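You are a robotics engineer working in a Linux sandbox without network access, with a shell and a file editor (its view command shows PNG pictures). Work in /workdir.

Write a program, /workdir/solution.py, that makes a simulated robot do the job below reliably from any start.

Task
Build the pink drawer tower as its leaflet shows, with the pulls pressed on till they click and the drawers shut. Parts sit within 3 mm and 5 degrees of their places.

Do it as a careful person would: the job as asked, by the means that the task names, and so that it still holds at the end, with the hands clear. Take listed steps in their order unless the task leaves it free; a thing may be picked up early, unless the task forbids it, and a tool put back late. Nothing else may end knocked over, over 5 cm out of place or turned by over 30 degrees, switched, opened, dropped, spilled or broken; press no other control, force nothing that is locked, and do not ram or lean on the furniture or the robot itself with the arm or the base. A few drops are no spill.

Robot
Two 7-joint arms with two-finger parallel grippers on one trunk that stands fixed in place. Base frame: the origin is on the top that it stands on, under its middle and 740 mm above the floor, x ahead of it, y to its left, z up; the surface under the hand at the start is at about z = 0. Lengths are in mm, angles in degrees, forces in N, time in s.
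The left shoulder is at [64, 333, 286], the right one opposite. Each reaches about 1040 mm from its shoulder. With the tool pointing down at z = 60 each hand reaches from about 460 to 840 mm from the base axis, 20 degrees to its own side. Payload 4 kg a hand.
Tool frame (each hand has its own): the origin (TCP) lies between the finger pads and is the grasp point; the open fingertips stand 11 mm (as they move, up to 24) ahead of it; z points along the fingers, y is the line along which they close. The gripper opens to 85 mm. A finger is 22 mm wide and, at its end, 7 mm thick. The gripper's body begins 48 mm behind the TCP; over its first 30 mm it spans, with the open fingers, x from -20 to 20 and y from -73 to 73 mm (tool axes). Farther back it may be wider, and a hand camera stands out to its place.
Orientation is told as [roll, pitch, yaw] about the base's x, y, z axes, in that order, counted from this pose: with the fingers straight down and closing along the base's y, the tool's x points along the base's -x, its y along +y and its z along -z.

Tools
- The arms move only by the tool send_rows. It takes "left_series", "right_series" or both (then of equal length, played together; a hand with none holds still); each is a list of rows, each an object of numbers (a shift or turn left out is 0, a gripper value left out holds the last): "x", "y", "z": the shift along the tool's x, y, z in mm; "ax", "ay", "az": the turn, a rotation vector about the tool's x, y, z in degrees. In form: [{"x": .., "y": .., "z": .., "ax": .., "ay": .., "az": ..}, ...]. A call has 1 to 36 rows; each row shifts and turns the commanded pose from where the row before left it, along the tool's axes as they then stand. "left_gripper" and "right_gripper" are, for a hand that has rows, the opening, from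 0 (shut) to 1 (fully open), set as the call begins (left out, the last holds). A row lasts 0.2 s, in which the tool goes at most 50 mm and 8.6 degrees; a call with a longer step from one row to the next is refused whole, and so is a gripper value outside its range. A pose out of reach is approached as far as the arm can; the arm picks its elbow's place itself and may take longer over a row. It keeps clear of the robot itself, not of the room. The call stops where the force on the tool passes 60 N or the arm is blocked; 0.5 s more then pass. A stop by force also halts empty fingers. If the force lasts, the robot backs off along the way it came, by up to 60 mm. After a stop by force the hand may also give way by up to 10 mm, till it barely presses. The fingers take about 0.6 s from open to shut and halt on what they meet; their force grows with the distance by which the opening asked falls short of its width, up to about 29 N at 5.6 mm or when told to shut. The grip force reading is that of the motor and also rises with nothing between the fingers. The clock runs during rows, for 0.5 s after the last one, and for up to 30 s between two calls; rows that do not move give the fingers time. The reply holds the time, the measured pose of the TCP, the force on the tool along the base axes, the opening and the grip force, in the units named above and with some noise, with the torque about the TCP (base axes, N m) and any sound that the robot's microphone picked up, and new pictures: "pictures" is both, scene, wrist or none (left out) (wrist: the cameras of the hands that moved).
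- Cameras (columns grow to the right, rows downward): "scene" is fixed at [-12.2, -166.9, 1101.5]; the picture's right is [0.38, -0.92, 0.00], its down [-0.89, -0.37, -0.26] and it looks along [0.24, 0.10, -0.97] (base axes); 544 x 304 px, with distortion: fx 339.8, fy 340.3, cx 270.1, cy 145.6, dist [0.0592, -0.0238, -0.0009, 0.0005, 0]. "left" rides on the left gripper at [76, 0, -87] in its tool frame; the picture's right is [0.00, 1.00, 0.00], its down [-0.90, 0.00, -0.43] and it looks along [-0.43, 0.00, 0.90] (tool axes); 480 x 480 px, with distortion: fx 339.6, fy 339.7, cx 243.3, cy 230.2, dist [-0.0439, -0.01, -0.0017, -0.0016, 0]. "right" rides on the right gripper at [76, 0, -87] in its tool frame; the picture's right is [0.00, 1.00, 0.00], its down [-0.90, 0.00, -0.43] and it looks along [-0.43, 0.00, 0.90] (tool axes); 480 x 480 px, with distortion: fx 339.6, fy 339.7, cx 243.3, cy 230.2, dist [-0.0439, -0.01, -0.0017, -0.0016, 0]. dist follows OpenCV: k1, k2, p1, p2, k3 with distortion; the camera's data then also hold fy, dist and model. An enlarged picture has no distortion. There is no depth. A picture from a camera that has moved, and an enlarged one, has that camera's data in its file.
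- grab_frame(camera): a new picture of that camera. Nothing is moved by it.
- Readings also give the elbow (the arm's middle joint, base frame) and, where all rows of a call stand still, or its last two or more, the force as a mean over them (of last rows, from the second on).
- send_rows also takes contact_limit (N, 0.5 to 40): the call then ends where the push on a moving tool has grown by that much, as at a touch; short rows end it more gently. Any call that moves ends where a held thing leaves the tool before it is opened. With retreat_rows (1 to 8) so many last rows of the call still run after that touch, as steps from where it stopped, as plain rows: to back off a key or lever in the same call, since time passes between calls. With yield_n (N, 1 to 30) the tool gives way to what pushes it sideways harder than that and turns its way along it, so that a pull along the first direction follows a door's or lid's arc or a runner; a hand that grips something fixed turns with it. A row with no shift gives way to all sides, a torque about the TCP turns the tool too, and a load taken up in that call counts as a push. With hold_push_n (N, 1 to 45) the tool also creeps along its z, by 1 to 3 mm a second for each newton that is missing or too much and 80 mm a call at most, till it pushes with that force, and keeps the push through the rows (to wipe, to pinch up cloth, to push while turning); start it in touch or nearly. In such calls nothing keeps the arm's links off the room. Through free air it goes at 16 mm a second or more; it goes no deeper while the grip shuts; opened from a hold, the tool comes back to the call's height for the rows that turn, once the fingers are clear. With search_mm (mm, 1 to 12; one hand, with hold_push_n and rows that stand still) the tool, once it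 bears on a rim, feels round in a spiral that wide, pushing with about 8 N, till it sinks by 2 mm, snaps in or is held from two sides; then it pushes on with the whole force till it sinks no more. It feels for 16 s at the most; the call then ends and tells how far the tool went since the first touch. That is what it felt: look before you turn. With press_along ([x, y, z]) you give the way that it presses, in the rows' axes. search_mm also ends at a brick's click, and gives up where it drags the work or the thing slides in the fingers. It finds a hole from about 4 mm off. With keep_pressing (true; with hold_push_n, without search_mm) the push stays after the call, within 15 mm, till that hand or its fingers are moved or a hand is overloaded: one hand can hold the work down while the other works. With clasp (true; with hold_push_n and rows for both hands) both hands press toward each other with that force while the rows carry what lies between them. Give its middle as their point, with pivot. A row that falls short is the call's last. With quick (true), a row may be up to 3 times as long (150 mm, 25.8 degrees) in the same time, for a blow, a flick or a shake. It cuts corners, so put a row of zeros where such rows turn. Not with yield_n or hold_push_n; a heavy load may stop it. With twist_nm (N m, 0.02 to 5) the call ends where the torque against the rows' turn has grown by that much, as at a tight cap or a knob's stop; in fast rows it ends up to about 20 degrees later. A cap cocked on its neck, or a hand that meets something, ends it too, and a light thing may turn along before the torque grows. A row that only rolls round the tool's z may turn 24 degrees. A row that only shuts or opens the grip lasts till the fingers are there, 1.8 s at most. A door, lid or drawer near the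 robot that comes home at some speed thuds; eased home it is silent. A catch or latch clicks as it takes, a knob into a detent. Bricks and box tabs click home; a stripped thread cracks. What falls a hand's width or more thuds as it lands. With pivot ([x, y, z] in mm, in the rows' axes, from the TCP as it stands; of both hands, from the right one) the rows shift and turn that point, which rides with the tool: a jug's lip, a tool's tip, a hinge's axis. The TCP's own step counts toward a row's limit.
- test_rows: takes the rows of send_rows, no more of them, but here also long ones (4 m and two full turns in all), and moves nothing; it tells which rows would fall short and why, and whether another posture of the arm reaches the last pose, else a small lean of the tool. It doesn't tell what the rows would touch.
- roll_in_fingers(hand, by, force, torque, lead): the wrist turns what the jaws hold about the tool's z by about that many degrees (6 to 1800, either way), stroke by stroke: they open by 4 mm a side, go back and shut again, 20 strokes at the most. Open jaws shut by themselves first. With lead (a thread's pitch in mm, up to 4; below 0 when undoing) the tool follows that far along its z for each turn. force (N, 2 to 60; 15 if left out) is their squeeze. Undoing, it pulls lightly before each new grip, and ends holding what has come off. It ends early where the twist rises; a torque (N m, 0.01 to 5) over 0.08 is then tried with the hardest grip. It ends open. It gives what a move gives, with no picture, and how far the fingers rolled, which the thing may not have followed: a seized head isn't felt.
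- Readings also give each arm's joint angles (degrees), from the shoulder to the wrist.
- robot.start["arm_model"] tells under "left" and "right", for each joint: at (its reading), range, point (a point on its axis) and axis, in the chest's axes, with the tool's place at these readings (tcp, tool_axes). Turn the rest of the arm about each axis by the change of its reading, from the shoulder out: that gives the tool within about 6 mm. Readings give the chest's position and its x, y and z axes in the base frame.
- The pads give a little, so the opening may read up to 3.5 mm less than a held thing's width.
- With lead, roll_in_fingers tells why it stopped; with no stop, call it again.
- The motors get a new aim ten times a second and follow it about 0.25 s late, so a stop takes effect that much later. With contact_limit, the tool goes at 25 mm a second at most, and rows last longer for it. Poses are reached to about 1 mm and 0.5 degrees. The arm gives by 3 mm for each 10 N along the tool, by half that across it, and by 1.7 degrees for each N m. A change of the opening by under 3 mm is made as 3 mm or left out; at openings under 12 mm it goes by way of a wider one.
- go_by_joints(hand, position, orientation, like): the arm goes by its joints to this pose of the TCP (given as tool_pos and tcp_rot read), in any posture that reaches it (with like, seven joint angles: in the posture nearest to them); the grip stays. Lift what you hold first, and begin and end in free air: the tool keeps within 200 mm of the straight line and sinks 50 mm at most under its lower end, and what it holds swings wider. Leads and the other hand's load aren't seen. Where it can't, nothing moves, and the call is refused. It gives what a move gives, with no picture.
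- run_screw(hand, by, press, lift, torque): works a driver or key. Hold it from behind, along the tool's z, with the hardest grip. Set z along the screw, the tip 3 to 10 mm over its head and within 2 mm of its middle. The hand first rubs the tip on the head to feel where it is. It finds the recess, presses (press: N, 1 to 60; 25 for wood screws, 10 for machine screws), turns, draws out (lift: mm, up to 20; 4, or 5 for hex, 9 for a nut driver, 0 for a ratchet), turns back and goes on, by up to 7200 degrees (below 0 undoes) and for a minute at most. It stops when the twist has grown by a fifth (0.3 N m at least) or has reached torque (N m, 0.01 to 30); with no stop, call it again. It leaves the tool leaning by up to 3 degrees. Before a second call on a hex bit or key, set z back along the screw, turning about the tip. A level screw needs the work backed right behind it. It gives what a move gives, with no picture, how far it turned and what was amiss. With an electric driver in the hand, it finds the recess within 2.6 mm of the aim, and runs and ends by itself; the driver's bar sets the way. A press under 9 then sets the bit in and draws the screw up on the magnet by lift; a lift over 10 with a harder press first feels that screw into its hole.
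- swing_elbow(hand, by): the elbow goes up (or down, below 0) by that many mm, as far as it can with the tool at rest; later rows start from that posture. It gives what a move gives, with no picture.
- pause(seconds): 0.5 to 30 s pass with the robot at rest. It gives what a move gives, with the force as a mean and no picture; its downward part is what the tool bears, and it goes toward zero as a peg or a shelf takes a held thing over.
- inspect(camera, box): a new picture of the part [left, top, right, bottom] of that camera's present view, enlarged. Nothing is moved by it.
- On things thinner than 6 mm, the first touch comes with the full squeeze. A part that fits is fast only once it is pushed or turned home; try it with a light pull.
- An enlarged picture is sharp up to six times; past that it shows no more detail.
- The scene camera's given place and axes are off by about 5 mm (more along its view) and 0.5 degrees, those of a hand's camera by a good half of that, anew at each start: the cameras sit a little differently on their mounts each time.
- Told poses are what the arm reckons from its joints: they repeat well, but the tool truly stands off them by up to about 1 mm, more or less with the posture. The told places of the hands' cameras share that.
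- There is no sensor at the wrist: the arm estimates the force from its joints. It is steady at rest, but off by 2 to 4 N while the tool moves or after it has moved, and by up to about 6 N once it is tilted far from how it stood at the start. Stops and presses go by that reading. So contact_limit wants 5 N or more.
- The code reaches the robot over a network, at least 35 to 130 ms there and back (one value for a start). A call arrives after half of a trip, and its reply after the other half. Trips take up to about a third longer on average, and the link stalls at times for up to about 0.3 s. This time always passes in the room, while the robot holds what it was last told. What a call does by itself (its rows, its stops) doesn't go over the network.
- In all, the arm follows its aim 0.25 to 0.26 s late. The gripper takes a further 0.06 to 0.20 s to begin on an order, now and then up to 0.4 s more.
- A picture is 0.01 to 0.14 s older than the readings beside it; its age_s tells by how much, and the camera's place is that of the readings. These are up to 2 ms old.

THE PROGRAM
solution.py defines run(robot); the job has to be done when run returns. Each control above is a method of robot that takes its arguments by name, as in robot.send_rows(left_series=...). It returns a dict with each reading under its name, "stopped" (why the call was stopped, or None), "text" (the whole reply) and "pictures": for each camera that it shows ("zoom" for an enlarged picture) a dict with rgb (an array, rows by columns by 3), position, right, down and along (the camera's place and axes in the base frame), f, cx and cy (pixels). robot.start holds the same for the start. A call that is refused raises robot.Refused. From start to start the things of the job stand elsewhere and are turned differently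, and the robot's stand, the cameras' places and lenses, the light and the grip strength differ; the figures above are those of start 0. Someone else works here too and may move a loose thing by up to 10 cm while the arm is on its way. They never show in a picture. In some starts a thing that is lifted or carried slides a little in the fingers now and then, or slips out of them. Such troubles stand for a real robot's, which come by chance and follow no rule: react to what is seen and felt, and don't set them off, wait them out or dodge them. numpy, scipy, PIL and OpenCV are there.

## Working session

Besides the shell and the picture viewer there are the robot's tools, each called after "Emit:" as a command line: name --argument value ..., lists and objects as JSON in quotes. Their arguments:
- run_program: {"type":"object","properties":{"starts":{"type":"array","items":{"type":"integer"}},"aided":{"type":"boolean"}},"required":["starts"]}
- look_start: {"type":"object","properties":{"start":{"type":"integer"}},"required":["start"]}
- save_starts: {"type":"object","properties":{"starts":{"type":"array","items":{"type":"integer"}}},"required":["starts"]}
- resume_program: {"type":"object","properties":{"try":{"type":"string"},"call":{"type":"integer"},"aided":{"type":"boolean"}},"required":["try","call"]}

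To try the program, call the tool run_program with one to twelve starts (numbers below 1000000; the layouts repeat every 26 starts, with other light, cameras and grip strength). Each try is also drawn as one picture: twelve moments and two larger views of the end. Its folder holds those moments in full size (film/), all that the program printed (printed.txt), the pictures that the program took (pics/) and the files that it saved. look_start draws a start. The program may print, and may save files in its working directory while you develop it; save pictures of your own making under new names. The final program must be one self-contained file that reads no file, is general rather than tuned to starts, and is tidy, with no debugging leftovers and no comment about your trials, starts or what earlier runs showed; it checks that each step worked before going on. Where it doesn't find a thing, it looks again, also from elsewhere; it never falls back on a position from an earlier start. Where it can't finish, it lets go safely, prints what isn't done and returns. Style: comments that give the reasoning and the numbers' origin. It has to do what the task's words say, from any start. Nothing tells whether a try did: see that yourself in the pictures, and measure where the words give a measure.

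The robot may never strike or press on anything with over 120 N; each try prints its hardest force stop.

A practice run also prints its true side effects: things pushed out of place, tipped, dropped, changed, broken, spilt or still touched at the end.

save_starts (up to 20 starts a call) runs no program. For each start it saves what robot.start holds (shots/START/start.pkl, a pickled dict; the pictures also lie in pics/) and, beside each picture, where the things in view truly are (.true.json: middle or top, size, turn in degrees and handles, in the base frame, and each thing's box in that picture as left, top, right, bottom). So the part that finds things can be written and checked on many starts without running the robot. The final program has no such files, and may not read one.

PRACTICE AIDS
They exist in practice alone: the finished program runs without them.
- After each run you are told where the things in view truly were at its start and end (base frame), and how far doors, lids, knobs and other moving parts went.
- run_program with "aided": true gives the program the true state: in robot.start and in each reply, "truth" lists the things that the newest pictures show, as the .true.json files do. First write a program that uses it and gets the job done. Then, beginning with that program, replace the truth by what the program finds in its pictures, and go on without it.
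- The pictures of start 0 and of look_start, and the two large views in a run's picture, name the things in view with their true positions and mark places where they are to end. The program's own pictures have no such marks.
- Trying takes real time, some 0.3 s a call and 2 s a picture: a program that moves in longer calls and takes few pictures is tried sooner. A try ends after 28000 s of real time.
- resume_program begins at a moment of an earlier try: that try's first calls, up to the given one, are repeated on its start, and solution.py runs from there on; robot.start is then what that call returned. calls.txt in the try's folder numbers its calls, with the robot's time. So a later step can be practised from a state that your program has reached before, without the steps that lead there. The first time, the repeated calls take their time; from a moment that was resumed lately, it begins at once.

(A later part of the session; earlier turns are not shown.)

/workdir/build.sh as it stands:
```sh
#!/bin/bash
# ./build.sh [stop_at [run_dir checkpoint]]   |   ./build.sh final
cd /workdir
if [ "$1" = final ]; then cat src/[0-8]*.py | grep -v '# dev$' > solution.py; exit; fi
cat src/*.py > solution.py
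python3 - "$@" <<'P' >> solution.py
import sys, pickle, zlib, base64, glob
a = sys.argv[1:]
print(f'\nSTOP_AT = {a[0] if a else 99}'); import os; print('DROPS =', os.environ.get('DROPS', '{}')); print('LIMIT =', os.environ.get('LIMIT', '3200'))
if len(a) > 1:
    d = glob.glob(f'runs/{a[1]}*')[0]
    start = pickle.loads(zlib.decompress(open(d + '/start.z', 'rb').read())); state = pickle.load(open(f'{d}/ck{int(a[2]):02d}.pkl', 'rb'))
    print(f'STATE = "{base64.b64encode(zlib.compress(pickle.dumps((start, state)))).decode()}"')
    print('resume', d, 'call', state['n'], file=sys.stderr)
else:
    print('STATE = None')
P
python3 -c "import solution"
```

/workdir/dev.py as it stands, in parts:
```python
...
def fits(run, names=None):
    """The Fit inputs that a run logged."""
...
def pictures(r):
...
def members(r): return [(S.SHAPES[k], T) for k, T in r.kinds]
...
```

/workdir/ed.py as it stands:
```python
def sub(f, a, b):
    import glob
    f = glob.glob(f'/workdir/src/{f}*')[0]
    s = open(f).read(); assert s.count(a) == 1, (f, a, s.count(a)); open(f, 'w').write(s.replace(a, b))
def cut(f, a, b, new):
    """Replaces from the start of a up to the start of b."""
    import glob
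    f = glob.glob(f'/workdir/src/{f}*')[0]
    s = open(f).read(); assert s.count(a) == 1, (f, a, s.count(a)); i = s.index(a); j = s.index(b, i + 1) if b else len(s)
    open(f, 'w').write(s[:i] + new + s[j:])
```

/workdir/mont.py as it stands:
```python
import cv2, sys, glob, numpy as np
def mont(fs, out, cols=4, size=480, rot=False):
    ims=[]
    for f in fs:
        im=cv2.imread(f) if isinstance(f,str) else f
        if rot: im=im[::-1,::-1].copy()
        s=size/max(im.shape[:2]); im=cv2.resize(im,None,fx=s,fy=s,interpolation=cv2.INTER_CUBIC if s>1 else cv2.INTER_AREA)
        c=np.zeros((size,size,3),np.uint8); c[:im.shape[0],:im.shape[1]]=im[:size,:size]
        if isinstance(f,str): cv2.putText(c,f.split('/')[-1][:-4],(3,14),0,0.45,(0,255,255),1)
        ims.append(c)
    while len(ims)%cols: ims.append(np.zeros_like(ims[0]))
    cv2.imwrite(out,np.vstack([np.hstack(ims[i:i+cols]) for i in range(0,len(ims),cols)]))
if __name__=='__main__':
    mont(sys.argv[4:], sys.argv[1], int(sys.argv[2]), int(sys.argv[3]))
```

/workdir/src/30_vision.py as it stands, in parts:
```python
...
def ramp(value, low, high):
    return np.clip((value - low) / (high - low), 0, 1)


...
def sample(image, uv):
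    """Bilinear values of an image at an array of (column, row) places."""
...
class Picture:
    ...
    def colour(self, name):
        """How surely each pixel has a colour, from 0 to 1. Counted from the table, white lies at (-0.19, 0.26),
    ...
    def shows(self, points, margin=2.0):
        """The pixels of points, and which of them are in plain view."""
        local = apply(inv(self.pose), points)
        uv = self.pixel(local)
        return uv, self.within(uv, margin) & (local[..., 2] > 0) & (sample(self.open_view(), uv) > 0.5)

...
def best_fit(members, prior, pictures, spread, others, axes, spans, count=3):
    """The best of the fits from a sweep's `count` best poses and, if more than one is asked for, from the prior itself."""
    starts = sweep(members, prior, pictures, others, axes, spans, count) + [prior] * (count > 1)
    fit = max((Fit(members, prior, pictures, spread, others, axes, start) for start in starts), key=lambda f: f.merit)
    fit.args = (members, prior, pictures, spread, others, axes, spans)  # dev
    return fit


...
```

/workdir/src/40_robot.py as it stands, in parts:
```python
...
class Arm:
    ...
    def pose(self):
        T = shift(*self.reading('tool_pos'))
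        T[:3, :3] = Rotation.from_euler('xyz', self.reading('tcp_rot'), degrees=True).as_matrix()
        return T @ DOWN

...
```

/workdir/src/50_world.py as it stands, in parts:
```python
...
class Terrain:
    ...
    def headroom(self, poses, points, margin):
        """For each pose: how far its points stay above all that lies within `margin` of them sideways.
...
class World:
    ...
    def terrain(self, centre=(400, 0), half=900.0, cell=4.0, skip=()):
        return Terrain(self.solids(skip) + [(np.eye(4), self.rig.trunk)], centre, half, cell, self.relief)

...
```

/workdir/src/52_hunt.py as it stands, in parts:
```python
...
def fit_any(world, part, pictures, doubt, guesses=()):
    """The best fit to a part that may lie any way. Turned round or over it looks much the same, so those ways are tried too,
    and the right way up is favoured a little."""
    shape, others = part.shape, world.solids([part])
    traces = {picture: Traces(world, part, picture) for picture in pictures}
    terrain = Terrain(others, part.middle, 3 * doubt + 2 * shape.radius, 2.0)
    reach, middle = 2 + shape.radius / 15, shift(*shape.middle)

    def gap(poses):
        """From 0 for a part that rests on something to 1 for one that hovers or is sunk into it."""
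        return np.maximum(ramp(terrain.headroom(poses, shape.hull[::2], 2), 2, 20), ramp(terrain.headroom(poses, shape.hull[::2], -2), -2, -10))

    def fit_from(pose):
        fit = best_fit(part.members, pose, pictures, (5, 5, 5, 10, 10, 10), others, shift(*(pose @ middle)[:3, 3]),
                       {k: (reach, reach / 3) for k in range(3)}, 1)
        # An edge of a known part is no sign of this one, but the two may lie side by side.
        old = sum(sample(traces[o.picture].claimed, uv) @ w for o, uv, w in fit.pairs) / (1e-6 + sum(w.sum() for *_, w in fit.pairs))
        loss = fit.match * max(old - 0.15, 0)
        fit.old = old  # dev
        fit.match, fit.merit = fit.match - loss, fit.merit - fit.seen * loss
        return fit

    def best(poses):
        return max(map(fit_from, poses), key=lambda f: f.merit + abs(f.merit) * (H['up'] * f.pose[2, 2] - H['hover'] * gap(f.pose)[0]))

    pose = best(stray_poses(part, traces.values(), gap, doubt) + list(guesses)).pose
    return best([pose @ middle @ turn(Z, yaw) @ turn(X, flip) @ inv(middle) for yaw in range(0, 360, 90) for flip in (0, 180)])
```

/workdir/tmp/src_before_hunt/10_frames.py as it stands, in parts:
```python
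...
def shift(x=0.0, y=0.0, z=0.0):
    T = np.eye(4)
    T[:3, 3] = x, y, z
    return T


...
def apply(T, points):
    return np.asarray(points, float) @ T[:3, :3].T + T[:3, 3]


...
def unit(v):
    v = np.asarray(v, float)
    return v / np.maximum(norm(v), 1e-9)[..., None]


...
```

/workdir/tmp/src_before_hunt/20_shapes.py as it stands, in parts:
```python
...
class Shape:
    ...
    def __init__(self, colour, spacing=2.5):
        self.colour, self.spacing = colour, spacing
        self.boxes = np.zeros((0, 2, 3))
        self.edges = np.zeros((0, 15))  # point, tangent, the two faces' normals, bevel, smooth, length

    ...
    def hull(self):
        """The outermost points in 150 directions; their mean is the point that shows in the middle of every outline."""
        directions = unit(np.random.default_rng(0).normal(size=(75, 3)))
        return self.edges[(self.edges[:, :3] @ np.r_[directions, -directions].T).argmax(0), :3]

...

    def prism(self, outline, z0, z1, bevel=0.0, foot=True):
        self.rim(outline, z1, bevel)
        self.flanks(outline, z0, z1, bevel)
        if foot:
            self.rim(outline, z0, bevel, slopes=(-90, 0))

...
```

View /workdir/tmp/m.png

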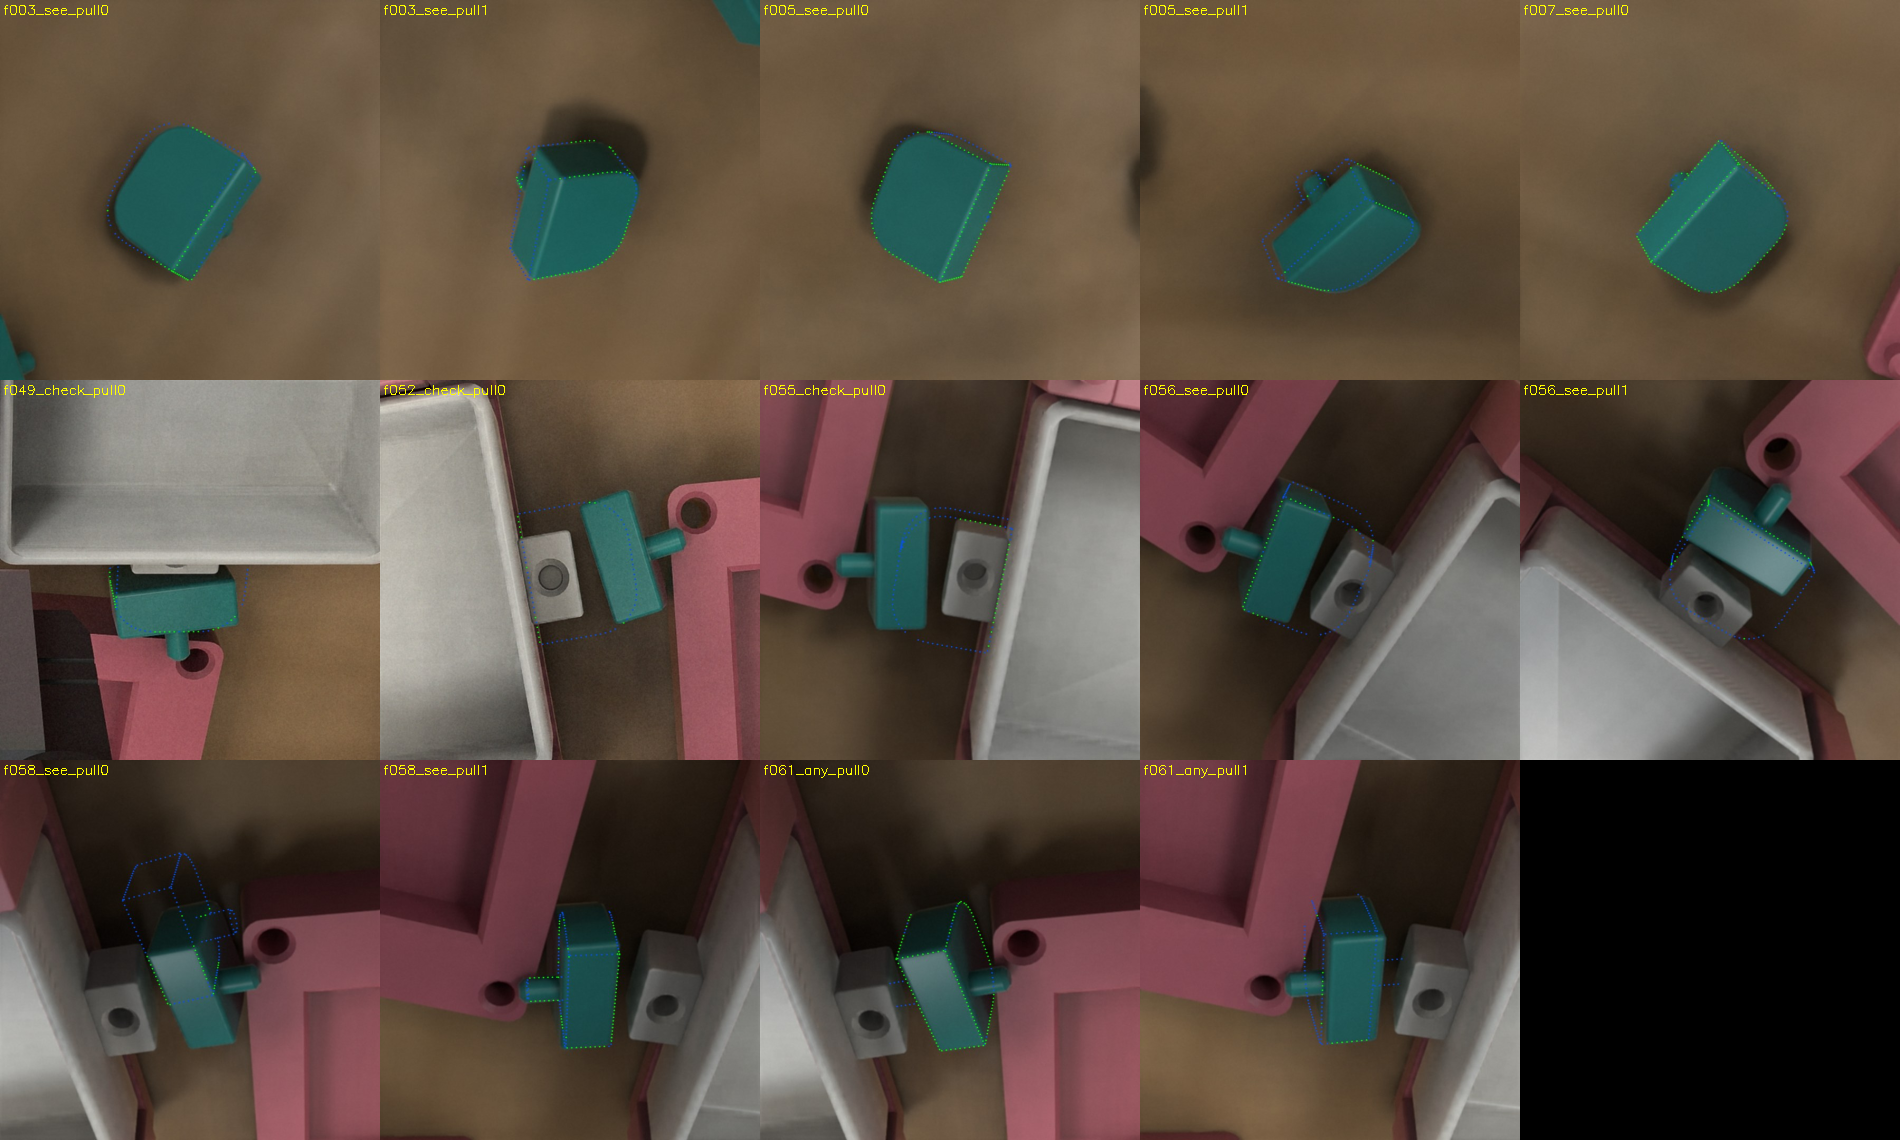

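```bash
cd /workdir && d=runs/027_start103; grep -n -E "calibrate|mount" $d/log.txt | cut -c1-200; grep -h -E "mount" runs/027_start{95,106,100}/log.txt | cut -c1-200; python3 mont.py tmp/m.png 5 380 $d/f038*.jpg $d/f039*.jpg $d/f040*.jpg $d/f041*.jpg $d/f042*.jpg $d/f043*.jpg $d/f044*.jpg $d/f045*.jpg $d/f046*.jpg;  awk '/f040/,/f047/' $d/log.txt | cut -c1-210
```

```text
29:[ 125   127] calibrate left top [1163, 904] [0.71, 0.69, 0.58, 0.66]
30:[ 125   127]   mount [ 2.19  0.61  2.38  0.53 -0.62  0.38] plate [472.29 239.51   0.96  -0.11   0.07 -94.99] 0.57
40:[ 157   174] calibrate right base [1044, 665] [0.77, 0.75, 0.72, 0.72]
41:[ 159   174]   mount [-0.18  1.4  -6.03 -0.05  0.03  0.02] plate [333.47 279.72  -0.31  -0.06  -0.01  89.77] 0.73
[ 134   160]   mount [-0.78  0.47  3.72 -0.56  0.23 -0.07] plate [ 390.77  131.36    0.13   -0.03    0.05 -100.71] 0.59
[ 175   209]   mount [ 0.04 -0.66 -1.72  0.26 -0.01 -0.02] plate [385.08 -89.    -0.84  -0.01   0.02 -89.74] 0.71
[ 125   132]   mount [-2.26  1.54  3.1   0.1  -0.17 -0.02] plate [ 284.66  -63.38   -0.81   -0.04    0.02 -149.22] 0.74
[ 156   179]   mount [ 1.8  -0.56  5.06  0.07 -0.03  0.11] plate [ 284.92  -64.96   -0.01   -0.01    0.01 -149.37] 0.73
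[ 123   124]   mount [ 2.79  1.3   0.08  0.23 -0.16 -0.  ] plate [ 286.63  -38.81    0.02   -0.04    0.03 -136.62] 0.74
[ 146   163]   mount [-4.22  1.98  3.4   0.04  0.12 -0.01] plate [ 286.87  -38.76    0.05   -0.03    0.03 -136.82] 0.75
[ 777   830]   fit f040 see_pull match 0.48 seen 100 doubt [0.12 0.26 0.58 0.2  0.2  0.86]
[ 777   830]     merits [23, -11, 13, -12, -1, -14, 11, -10] moved [-1.4 -0.5 -0.1  0.  -0.  -0.1]
[ 778   834]    . send_ r 12  [469.0, 111.2, 84.5] [-0.3, -8.0, 0.2] lag [ 0.1  0.  -0.2] F [0.6, -1.2, 2.1] w 36.0 q [42, 49, -15, 75, 22, 54, 115]  
[ 781   840]    . send_ r 21  [422.7, 76.5, 78.4] [0.0, 2.0, -120.1] lag [-0.6 -0.9 -0.6] F [0.2, -1.2, 1.6] w 36.0 q [54, 44, 11, 86, -11, 49, 20]  
[ 794   840]   fit f041 see_pull match 0.47 seen 197 doubt [0.24 0.21 0.42 1.78 1.56 0.88]
[ 794   840]     merits [31, -20, -2, -15, 10, -19, 10, -21] moved [ 0.1 -0.2 -9.5  2.9  1.4 -0.3]
[ 803   840]   fit f042 any_pull match 0.61 seen 195 doubt [0.21 0.27 0.35 1.91 1.38 0.79]
[ 803   840]     NOTE any 31 70 [ 0.02  0.08  1.   -0.93] 0.0
[ 806   856]    . send_ r 21  [450.8, 109.9, 60.6] [0.7, 4.6, -10.2] lag [-0.1 -0.4 -0.1] F [0.3, -1.7, 1.8] w 36.0 q [38, 54, -18, 70, 12, 60, 115]  
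[ 807   857]    . send_ r 2 {'right_gripper': 0.42} [450.8, 109.9, 61.1] [0.7, 4.6, -10.2] lag [-0.1 -0.4  0.4] F [0.3, -1.7, 1.6] w 36.0 q [38, 54, -18, 70, 12, 60, 115]  
[ 807   859]    . send_ r 2 {'contact_limit': 8.0} [450.5, 110.2, 30.8] [0.7, 4.6, -10.2] lag [-0.5 -0.5 -0.3] F [0.5, -0.8, 1.6] w 36.0 q [38, 57, -17, 71, 12, 56, 115]  
[ 807   860]    . send_ r 2  [451.1, 110.8, 31.0] [0.7, 4.6, -10.2] lag [-0.3 -0.3 -0.3] F [1.6, -0.5, 1.5] w 36.0 q [38, 57, -17, 70, 12, 56, 115]  
[ 808   861]    . send_ r 4 {'right_gripper': 0.0} [451.1, 110.8, 31.3] [0.7, 4.6, -10.2] lag [-0.3 -0.3 -0. ] F [1.6, -0.2, 2.3] w 26.0 q [38, 57, -17, 70, 12, 56, 115]  
[ 808   863]    . send_ r 4  [450.8, 110.6, 47.4] [0.7, 4.6, -10.2] lag [-0.6 -0.5  0.1] F [-0.2, 0.2, 0.5] w 26.0 q [38, 56, -18, 70, 12, 58, 115]  
[ 809   864]    . send_ r 1  [450.7, 110.3, 60.3] [0.7, 4.7, -10.2] lag [-0.7 -0.8  0. ] F [-0.4, -0.1, 1.5] w 26.0 q [37, 54, -18, 70, 12, 60, 115]  
[ 810   864]     lookout [ 35. -40.  34.] 0.64
[ 810   866]    . send_ r 6  [440.4, 239.0, 80.4] [-0.4, -0.2, -0.6] lag [ 0.4 -0.8 -0.6] F [0.2, -1.4, 0.8] w 26.0 q [52, 66, -17, 39, 16, 77, 117]  
[ 813   866]   fit f043 hand_pull match 0.78 seen 82 doubt [0.58 0.24 0.94 0.9  1.32 0.74]
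[ 813   866]     slid [ 0.01  0.25  7.86  0.06 -0.12 -0.03]
[ 814   866]   fit f044 tower match 0.74 seen 165 doubt [0.16 0.2  0.41 0.24 0.24 0.21]
[ 814   866]     tower moved [-0.53  0.04 -0.68  0.06  0.04  0.  ]
[ 816   866]   fit f045 host match 0.61 seen 466 doubt [0.13 0.08 0.17 0.1  0.1  0.15]
[ 816   866]     drawer at [-0.3  -0.85  8.94 -0.01  0.02 -0.  ]
[ 817   870]    . send_ r 3  [408.2, 278.7, 106.6] [-0.4, -0.2, -0.7] lag [ 0.1 -0.9 -1. ] F [-0.3, -1.2, 1.6] w 26.0 q [57, 69, -17, 27, 16, 86, 115]  
[ 818   872]    . send_ r 7 {'contact_limit': 8.0} [407.7, 278.7, 66.2] [-0.2, 0.1, -0.6] lag [-0.4 -0.9  0.1] F [1.3, -0.9, 2.5] w 26.0 q [56, 70, -17, 31, 16, 80, 114]  
[ 818   872]    . send_ r 1  [405.4, 279.1, 66.3] [-0.2, 0.1, -0.6] lag [-0.2 -0.5  0.2] F [0.0, -1.3, 1.2] w 26.0 q [56, 70, -17, 32, 16, 80, 114]  
[ 819   873]    . send_ r 2  [405.6, 279.1, 66.3] [-0.2, 0.1, -0.7] lag [-0.1 -0.9  0.4] F [0.1, -1.3, 1.1] w 26.0 q [56, 70, -17, 32, 16, 80, 114]  
[ 819   874]    . send_ r 2  [405.5, 279.1, 66.2] [-0.2, 0.2, -0.2] lag [-0.1 -1.4  0.5] F [0.7, -0.2, 1.8] w 26.0 q [56, 70, -17, 32, 16, 80, 114]  
[ 820   875]    . send_ r 2  [405.2, 280.2, 65.1] [-0.2, 0.1, -0.1] lag [-0.5 -0.7 -0.5] F [1.3, -0.4, 2.6] w 26.0 q [57, 70, -17, 31, 16, 80, 114]  
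[ 820   876]    . send_ r 2  [406.2, 279.4, 66.3] [-0.2, 0.1, -0.7] lag [ 0.3 -1.  -0. ] F [0.2, -1.3, 1.9] w 26.0 q [56, 70, -17, 31, 16, 80, 114]  
[ 821   878]    . send_ r 6 {'contact_limit': 8.0} [406.3, 280.0, 55.7] [-0.3, 0.2, -0.6] lag [ 0.4 -0.4  6.9] F [-0.4, -2.7, 2.2] w 26.0 q [56, 71, -17, 31, 16, 79, 114] {'stopped in row 6 (right hand)': "the 
[ 821   878]     lowered [ 0.35 -0.68  1.16  0.12  0.1  -0.11]
[ 823   878]   fit f046 hand_pull match 0.82 seen 31 doubt [1.63 0.36 1.89 0.95 4.49 0.95]
[ 823   878]     slid [-0.43 -0.06 -0.08 -0.03 -0.38 -0.05]
[ 824   881]    . send_ r 4 {'right_gripper': 0.42} [406.3, 280.1, 55.7] [-0.2, 0.2, -0.6] lag [0.  0.1 0. ] F [-0.1, -2.0, 1.9] w 36.0 q [56, 71, -17, 31, 16, 79, 114]  
[ 824   882]    . send_ r 2  [405.8, 280.2, 87.5] [-0.2, 0.2, -0.6] lag [-0.5  0.1 -0.7] F [0.0, 0.1, 1.4] w 36.0 q [57, 70, -17, 29, 16, 83, 114]  
[ 825   883]    . send_ r 1  [402.3, 279.0, 93.9] [0.1, -0.1, -0.6] lag [-0.2 -0.9 -0.2] F [1.5, -1.1, 1.4] w 36.0 q [57, 68, -17, 31, 16, 82, 114]  
[ 825   885]    . send_ r 4 {'right_gripper': 0.0} [402.0, 279.4, 94.0] [0.1, -0.1, -0.6] lag [-0.5 -0.5 -0.1] F [1.3, -1.4, 1.5] w 0.0 q [57, 68, -17, 31, 16, 82, 114]  
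[ 826   886]    . send_ r 3  [402.3, 279.0, 67.2] [0.1, -0.1, -0.6] lag [-0.2 -0.9 -0.1] F [0.0, -0.4, 1.7] w 0.0 q [56, 69, -17, 33, 16, 79, 113]  
[ 826   887]    . send_ r 2  [402.0, 280.3, 66.6] [0.1, -0.1, -0.6] lag [-0.6 -0.3 -0.7] F [0.2, -1.9, 2.4] w 0.0 q [56, 69, -17, 33, 16, 79, 114]  
[ 827   888]    . send_ r 2  [403.0, 279.6, 67.8] [0.1, -0.1, -0.6] lag [ 0.1 -0.7 -0.1] F [1.4, -0.9, 1.6] w 0.0 q [56, 69, -17, 33, 16, 79, 114]  
[ 827   889]    . send_ r 2  [402.0, 279.7, 67.2] [-0.3, 0.2, -0.1] lag [-0.5 -0.9 -0.3] F [1.5, -0.5, 2.0] w 0.0 q [57, 70, -17, 32, 16, 80, 114]  
[ 827   890]    . send_ r 2  [403.2, 279.8, 67.5] [-0.3, -0.4, -0.4] lag [ 0.3 -1.  -0. ] F [0.4, -0.9, 1.5] w 0.0 q [57, 70, -17, 32, 16, 79, 114]  
[ 828   891]    . send_ r 5 {'contact_limit': 8.0} [402.7, 280.6, 54.0] [-0.3, -0.4, -0.4] lag [-0.2 -0.2 -0.5] F [1.1, 0.4, 3.3] w 0.0 q [57, 70, -17, 33, 17, 78, 113]  
[ 828   892]    . send_ r 1  [402.4, 279.7, 52.6] [-0.3, -0.4, -0.4] lag [-0.5 -1.1  0.1] F [1.0, -0.2, 2.0] w 0.0 q [57, 70, -17, 33, 17, 78, 113]  
[ 829   893]    . send_ r 1  [402.7, 280.1, 50.1] [-0.3, -0.4, -0.4] lag [-0.2 -0.7 -0.4] F [1.4, -0.9, 2.3] w 0.0 q [57, 71, -17, 33, 17, 77, 113]  
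[ 829   894]    . send_ r 1  [402.7, 280.3, 47.6] [-0.3, -0.4, -0.4] lag [-0.2 -0.5 -0.9] F [1.0, -0.9, 2.4] w 0.0 q [57, 71, -17, 34, 17, 77, 113]  
[ 829   894]    . send_ r 1  [402.7, 280.0, 46.5] [-0.3, -0.4, -0.4] lag [-0.2 -0.8 -0. ] F [-0.5, -1.0, 3.8] w 0.0 q [57, 71, -17, 34, 17, 77, 113]  
[ 830   895]    . send_ r 1  [402.9, 280.2, 46.4] [-0.2, -0.4, -0.4] lag [ 0.  -0.6  1.9] F [-0.6, -1.5, 5.9] w 0.0 q [57, 71, -17, 34, 17, 77, 113]  
[ 830   896]    . send_ r 1  [403.0, 280.3, 46.4] [-0.2, -0.3, -0.4] lag [ 0.1 -0.5  3.9] F [-1.3, -2.9, 8.2] w 0.0 q [57, 71, -17, 33, 17, 77, 114]  
[ 831   897]    . send_ r 1  [404.2, 280.3, 46.1] [-0.2, -0.4, -0.4] lag [ 1.3 -0.5  5.6] F [-0.2, -4.1, 10.4] w 0.0 q [57, 71, -17, 33, 17, 77, 114]  
[ 831   897]     pressed [  1.7   0.4 -21.2] 
[ 832   898]    . send_ r 3  [402.0, 279.2, 93.8] [-0.2, -0.3, -0.4] lag [-0.5 -0.7 -0.3] F [-0.1, -1.4, 1.9] w 0.0 q [57, 68, -17, 31, 16, 82, 114]  
[ 832   898]     lookout [-35. -40.  25.] 0.64
[ 833   900]    . send_ r 3  [366.2, 238.9, 118.7] [0.1, -0.2, -0.4] lag [-1.  -1.3 -0.4] F [0.1, -1.0, 0.6] w 0.0 q [55, 57, -18, 52, 16, 73, 110]  
[ 834   900]   fit f047 tower match 0.68 seen 538 doubt [0.1  0.13 0.3  0.2  0.24 0.12]
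```

View /workdir/tmp/m.png

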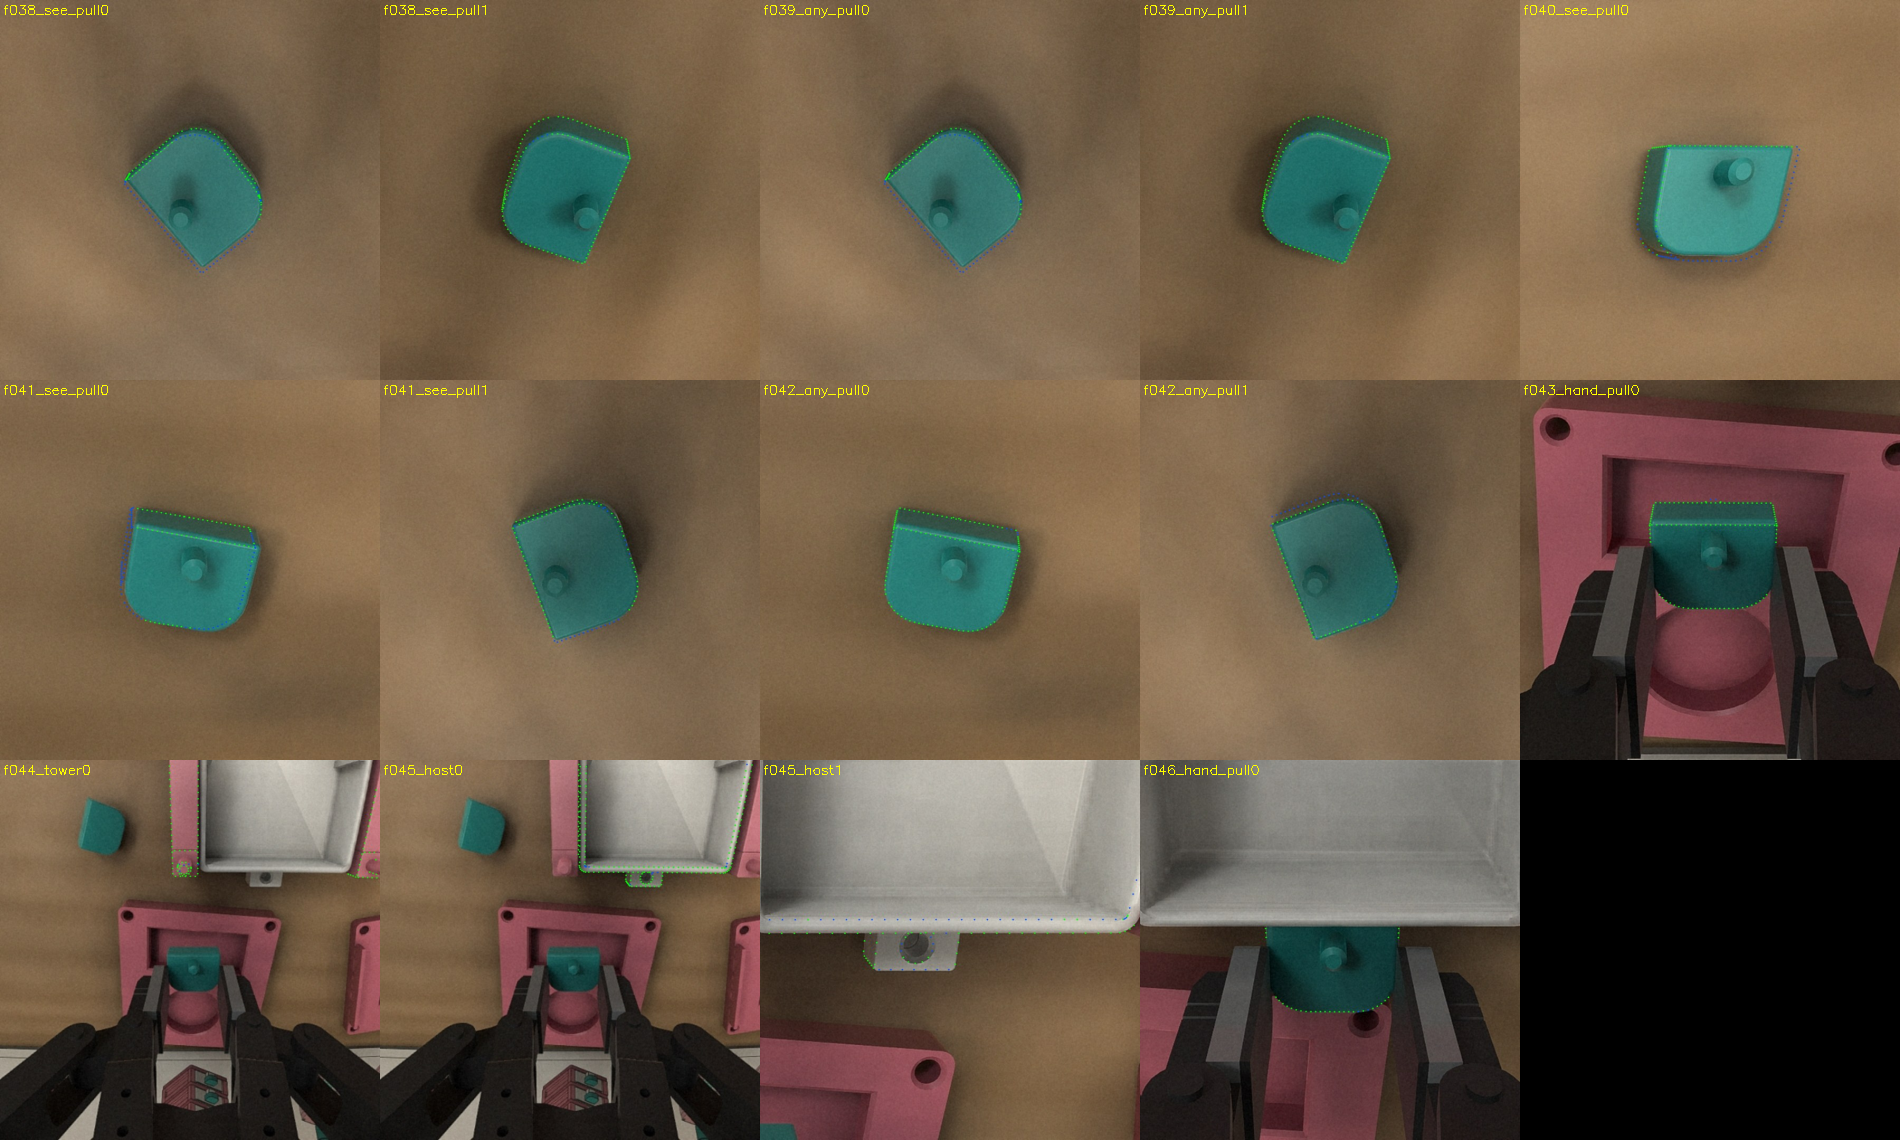

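```bash
cd /workdir && python3 - <<'P'
from ed import *
sub('20', """    def prism(self, outline, z0, z1, bevel=0.0, foot=True):
""", """    def prism(self, outline, z0, z1, bevel=0.0, foot=True):
        if not len(self.edges):
            self.core = np.r_[(outline.min(0) + outline.max(0)) / 2, (z0 + z1) / 2]
""")
sub('20', """        self.boxes = np.zeros((0, 2, 3))
""", """        self.boxes, self.core = np.zeros((0, 2, 3)), None  # the core is the middle of its main body
""")
sub('52', "2 + shape.radius / 15, shift(*shape.middle)", "3 + shape.radius / 15, shift(*shape.core)")
sub('52', '''        """From 0 for a part that rests on something to 1 for one that hovers or is sunk into it."""
        return np.maximum(ramp(terrain.headroom(poses, shape.hull[::2], 2), 2, 20), ramp(terrain.headroom(poses, shape.hull[::2], -2), -2, -10))''',
'''        """0 for a part that rests on something, up to 1 for one that hovers and up to 2 for one that is sunk into it."""
        return ramp(terrain.headroom(poses, shape.hull[::2], 2), 2, 20) + 2 * ramp(terrain.headroom(poses, shape.hull[::2], -2), -3, -11)''')
P
./build.sh; cat > t29.py <<'P'
from dev import *
import copy, sys
def skew(pictures, spot, colour, radius):
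    eyes = [p.pose[:3, 3] - spot for p in pictures]
    across, along = S.unit(np.cross(*eyes)), S.unit(eyes[0] - eyes[1])
    ticks = np.arange(-radius - 12, radius + 12, 0.2)
    grid = spot + ticks[:, None, None] * across + ticks[::4, None] * along
    steps = []
    for p in pictures:
        uv, shown = p.shows(grid)
        prof = np.minimum((S.sample(p.colour(colour), uv) * shown).sum(1), 4)
        steps.append(S.ndimage.gaussian_filter1d(prof, 2, order=1))
    lags = np.arange(-15, 16)
    score = [steps[0] @ np.roll(steps[1], k) * np.exp(-0.5 * (k / 15) ** 2) for k in lags]
    return 0.2 * lags[np.argmax(score)], across, max(score)
def moved(pictures, by, across):
    cs = [copy.copy(p) for p in pictures]
    for p, k in zip(cs, (-0.5, 0.5)): p.told = S.shift(*k * by * across) @ p.told
    return cs
for run in sys.argv[1:]:
    for r in fits(run, ('see_', 'any_')):
        if len(r.pics) != 2: continue
        ps = pictures(r); m = members(r); sh = m[0][0]; spot = S.apply(r.pose, sh.middle)
        s, across, sc = skew(ps, spot, sh.colour, sh.radius)
        def fit(by): return S.best_fit(m, r.pose, moved(ps, by, across), (5, 5, 5, 10, 10, 10), r.others, S.shift(*spot), {k: (2, .7) for k in range(3)}, 1)
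        scan = [(fit(by).match, by) for by in np.arange(-2.5, 2.6, .5)]
        print(run[-3:], r.n, r.name, r.arm, f'zero {scan[5][0]:.2f} scan {max(scan)[0]:.2f} at {max(scan)[1]:.1f} | free {s:.1f} ({sc:.2f}) -> {fit(s).match:.2f}', flush=True)
P
(timeout 500 python3 t29.py 027_start103 > tmp/a.txt &  timeout 500 python3 t29.py 027_start106 027_start95 > tmp/b.txt; wait); cat tmp/a.txt tmp/b.txt
```

```text
103 1 see_base left zero 0.57 scan 0.57 at 0.5 | free 0.4 (2.10) -> 0.58
103 2 any_base left zero 0.57 scan 0.57 at 0.5 | free 0.4 (2.10) -> 0.58
103 3 see_pull left zero 0.30 scan 0.44 at 2.0 | free 1.8 (3.54) -> 0.41
103 4 any_pull left zero 0.32 scan 0.43 at 2.0 | free 1.8 (3.53) -> 0.34
103 5 see_pull left zero 0.37 scan 0.48 at 2.0 | free 1.4 (3.48) -> 0.43
103 6 any_pull left zero 0.38 scan 0.50 at 2.0 | free 1.4 (3.53) -> 0.43
103 7 see_pull left zero 0.38 scan 0.53 at 2.0 | free 1.8 (3.55) -> 0.54
103 8 any_pull left zero 0.38 scan 0.53 at 2.0 | free 1.8 (3.53) -> 0.54
103 16 see_wall left zero 0.53 scan 0.64 at 0.5 | free 0.6 (8.34) -> 0.65
103 17 any_wall left zero 0.53 scan 0.64 at 0.5 | free 0.6 (8.39) -> 0.65
103 27 see_drawer left zero 0.55 scan 0.58 at 2.5 | free 0.2 (2.02) -> 0.55
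103 28 any_drawer left zero 0.55 scan 0.58 at 2.5 | free 0.2 (2.02) -> 0.56
103 38 see_pull right zero 0.55 scan 0.55 at 0.0 | free 1.0 (4.27) -> 0.49
103 39 any_pull right zero 0.55 scan 0.55 at 0.0 | free 1.0 (4.26) -> 0.50
103 41 see_pull right zero 0.61 scan 0.65 at 0.5 | free 0.8 (3.85) -> 0.63
103 42 any_pull right zero 0.61 scan 0.66 at 1.5 | free 0.8 (3.97) -> 0.65
103 56 see_pull left zero 0.26 scan 0.29 at 0.5 | free 1.0 (3.79) -> 0.25
103 57 any_pull left zero 0.26 scan 0.26 at 2.5 | free 1.0 (3.79) -> 0.21
103 58 see_pull left zero 0.31 scan 0.31 at 0.0 | free 1.4 (3.80) -> 0.24
103 59 any_pull left zero 0.28 scan 0.30 at 0.5 | free 1.4 (3.81) -> 0.25
103 60 see_pull left zero 0.35 scan 0.40 at 1.5 | free 1.6 (3.62) -> 0.41
103 61 any_pull left zero 0.35 scan 0.42 at 1.5 | free 1.6 (3.62) -> 0.40
103 62 see_pull left zero 0.25 scan 0.32 at 2.0 | free 1.4 (3.72) -> 0.28
103 63 any_pull left zero 0.28 scan 0.34 at 2.0 | free 1.4 (3.72) -> 0.29
103 64 see_pull left zero 0.27 scan 0.30 at 1.0 | free 1.4 (3.32) -> 0.30
103 65 any_pull left zero 0.31 scan 0.42 at 1.0 | free 1.4 (3.30) -> 0.37
103 66 see_pull left zero 0.26 scan 0.29 at 1.5 | free 1.8 (3.50) -> 0.28
103 67 any_pull left zero 0.27 scan 0.32 at 2.5 | free 1.8 (3.56) -> 0.29
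103 68 see_pull left zero 0.25 scan 0.26 at 2.0 | free 1.8 (3.59) -> 0.27
103 69 any_pull left zero 0.23 scan 0.25 at 1.0 | free 1.8 (3.56) -> 0.23
103 70 see_pull left zero 0.26 scan 0.31 at 1.5 | free 1.6 (3.66) -> 0.31
103 71 any_pull left zero 0.28 scan 0.32 at 2.5 | free 1.6 (3.65) -> 0.29
103 72 see_pull left zero 0.37 scan 0.46 at 2.5 | free 1.6 (3.45) -> 0.44
103 73 any_pull left zero 0.44 scan 0.46 at -1.5 | free 1.6 (3.42) -> 0.46
103 82 see_pull right zero 0.39 scan 0.55 at 1.0 | free 1.4 (3.14) -> 0.50
103 83 any_pull right zero 0.44 scan 0.53 at 0.5 | free 1.4 (3.17) -> 0.50
106 1 see_base right zero 0.72 scan 0.72 at 0.0 | free -0.4 (3.15) -> 0.72
106 2 see_pull right zero 0.44 scan 0.61 at -0.5 | free -0.6 (4.30) -> 0.65
106 3 any_pull right zero 0.46 scan 0.61 at -0.5 | free -0.6 (4.28) -> 0.65
106 4 see_pull right zero 0.61 scan 0.67 at -0.5 | free -0.6 (4.23) -> 0.65
106 5 any_pull right zero 0.61 scan 0.67 at -0.5 | free -0.6 (4.23) -> 0.65
106 6 see_pull right zero 0.25 scan 0.27 at -2.0 | free -1.0 (3.96) -> 0.26
106 7 any_pull right zero 0.45 scan 0.45 at 0.5 | free -0.8 (3.99) -> 0.44
106 15 see_wall right zero 0.67 scan 0.68 at -0.5 | free -0.4 (2.09) -> 0.68
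106 16 any_wall right zero 0.67 scan 0.68 at -0.5 | free -0.4 (2.10) -> 0.68
106 26 see_drawer right zero 0.48 scan 0.61 at -1.0 | free -0.8 (1.92) -> 0.59
106 27 any_drawer right zero 0.49 scan 0.61 at -1.0 | free -0.8 (1.92) -> 0.59
106 39 see_pull right zero 0.38 scan 0.53 at -1.0 | free -1.0 (3.94) -> 0.53
106 40 any_pull right zero 0.42 scan 0.53 at -1.0 | free -1.0 (3.96) -> 0.53
106 43 see_pull right zero 0.51 scan 0.56 at -1.0 | free -1.0 (3.27) -> 0.56
106 44 any_pull right zero 0.51 scan 0.56 at -1.0 | free -1.0 (3.29) -> 0.56
106 46 see_pull left zero 0.44 scan 0.52 at -0.5 | free -0.4 (3.99) -> 0.52
106 47 any_pull left zero 0.45 scan 0.51 at -0.5 | free -0.4 (3.95) -> 0.52
106 49 see_pull left zero 0.55 scan 0.55 at 0.0 | free 0.0 (4.05) -> 0.55
106 50 any_pull left zero 0.56 scan 0.56 at 0.0 | free 0.0 (4.06) -> 0.56
106 52 see_pull right zero 0.48 scan 0.52 at -1.0 | free -1.2 (5.42) -> 0.50
106 53 any_pull right zero 0.49 scan 0.51 at -0.5 | free -1.2 (5.41) -> 0.51
106 63 see_divider right zero 0.63 scan 0.68 at -1.0 | free -1.8 (1.37) -> 0.45
106 64 any_divider right zero 0.58 scan 0.68 at -0.5 | free -2.0 (1.38) -> 0.47
t95 1 see_base right zero 0.70 scan 0.70 at 0.0 | free 0.0 (4.13) -> 0.70
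t95 2 see_pull right zero 0.51 scan 0.51 at 0.0 | free 0.4 (4.20) -> 0.52
t95 3 any_pull right zero 0.51 scan 0.51 at 0.0 | free 0.4 (4.19) -> 0.50
t95 4 see_pull right zero 0.54 scan 0.57 at 1.0 | free 0.2 (4.11) -> 0.55
t95 5 any_pull right zero 0.54 scan 0.58 at 1.0 | free 0.2 (4.11) -> 0.54
t95 6 see_pull right zero 0.59 scan 0.59 at 0.0 | free 0.0 (4.20) -> 0.59
t95 7 any_pull right zero 0.59 scan 0.59 at 0.0 | free 0.0 (4.20) -> 0.59
t95 15 see_wall right zero 0.71 scan 0.71 at 0.0 | free -3.0 (0.00) -> 0.58
t95 16 any_wall right zero 0.71 scan 0.71 at 0.0 | free -3.0 (0.00) -> 0.58
t95 21 see_wall left zero 0.64 scan 0.64 at 0.0 | free 0.0 (5.75) -> 0.64
t95 29 see_drawer left zero 0.69 scan 0.69 at 0.0 | free 0.0 (5.14) -> 0.69
t95 30 any_drawer left zero 0.69 scan 0.69 at 0.0 | free 0.0 (5.14) -> 0.69
t95 42 see_pull right zero 0.43 scan 0.55 at 1.0 | free 0.6 (2.66) -> 0.50
t95 43 any_pull right zero 0.40 scan 0.55 at 1.0 | free 0.6 (2.63) -> 0.44
t95 44 see_pull right zero 0.39 scan 0.40 at -1.5 | free 0.4 (4.37) -> 0.38
t95 45 any_pull right zero 0.36 scan 0.37 at 0.5 | free 0.4 (4.38) -> 0.38
t95 46 see_pull right zero 0.48 scan 0.52 at -0.5 | free -0.6 (3.49) -> 0.50
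t95 47 any_pull right zero 0.48 scan 0.51 at -0.5 | free -0.6 (3.49) -> 0.50
t95 49 see_pull right zero 0.50 scan 0.51 at 1.5 | free 0.0 (3.85) -> 0.50
t95 50 any_pull right zero 0.50 scan 0.51 at 1.5 | free 0.0 (3.85) -> 0.50
t95 52 see_pull right zero 0.55 scan 0.55 at 0.0 | free 0.4 (4.17) -> 0.52
t95 53 any_pull right zero 0.55 scan 0.55 at 0.0 | free 0.4 (4.17) -> 0.52
t95 55 see_pull right zero 0.50 scan 0.57 at 2.5 | free 0.2 (4.27) -> 0.52
t95 56 any_pull right zero 0.50 scan 0.57 at 2.5 | free 0.2 (4.27) -> 0.52
t95 65 see_divider right zero 0.72 scan 0.72 at -0.5 | free 0.4 (2.05) -> 0.71
t95 66 any_divider right zero 0.72 scan 0.72 at -0.5 | free 0.4 (2.05) -> 0.71
```

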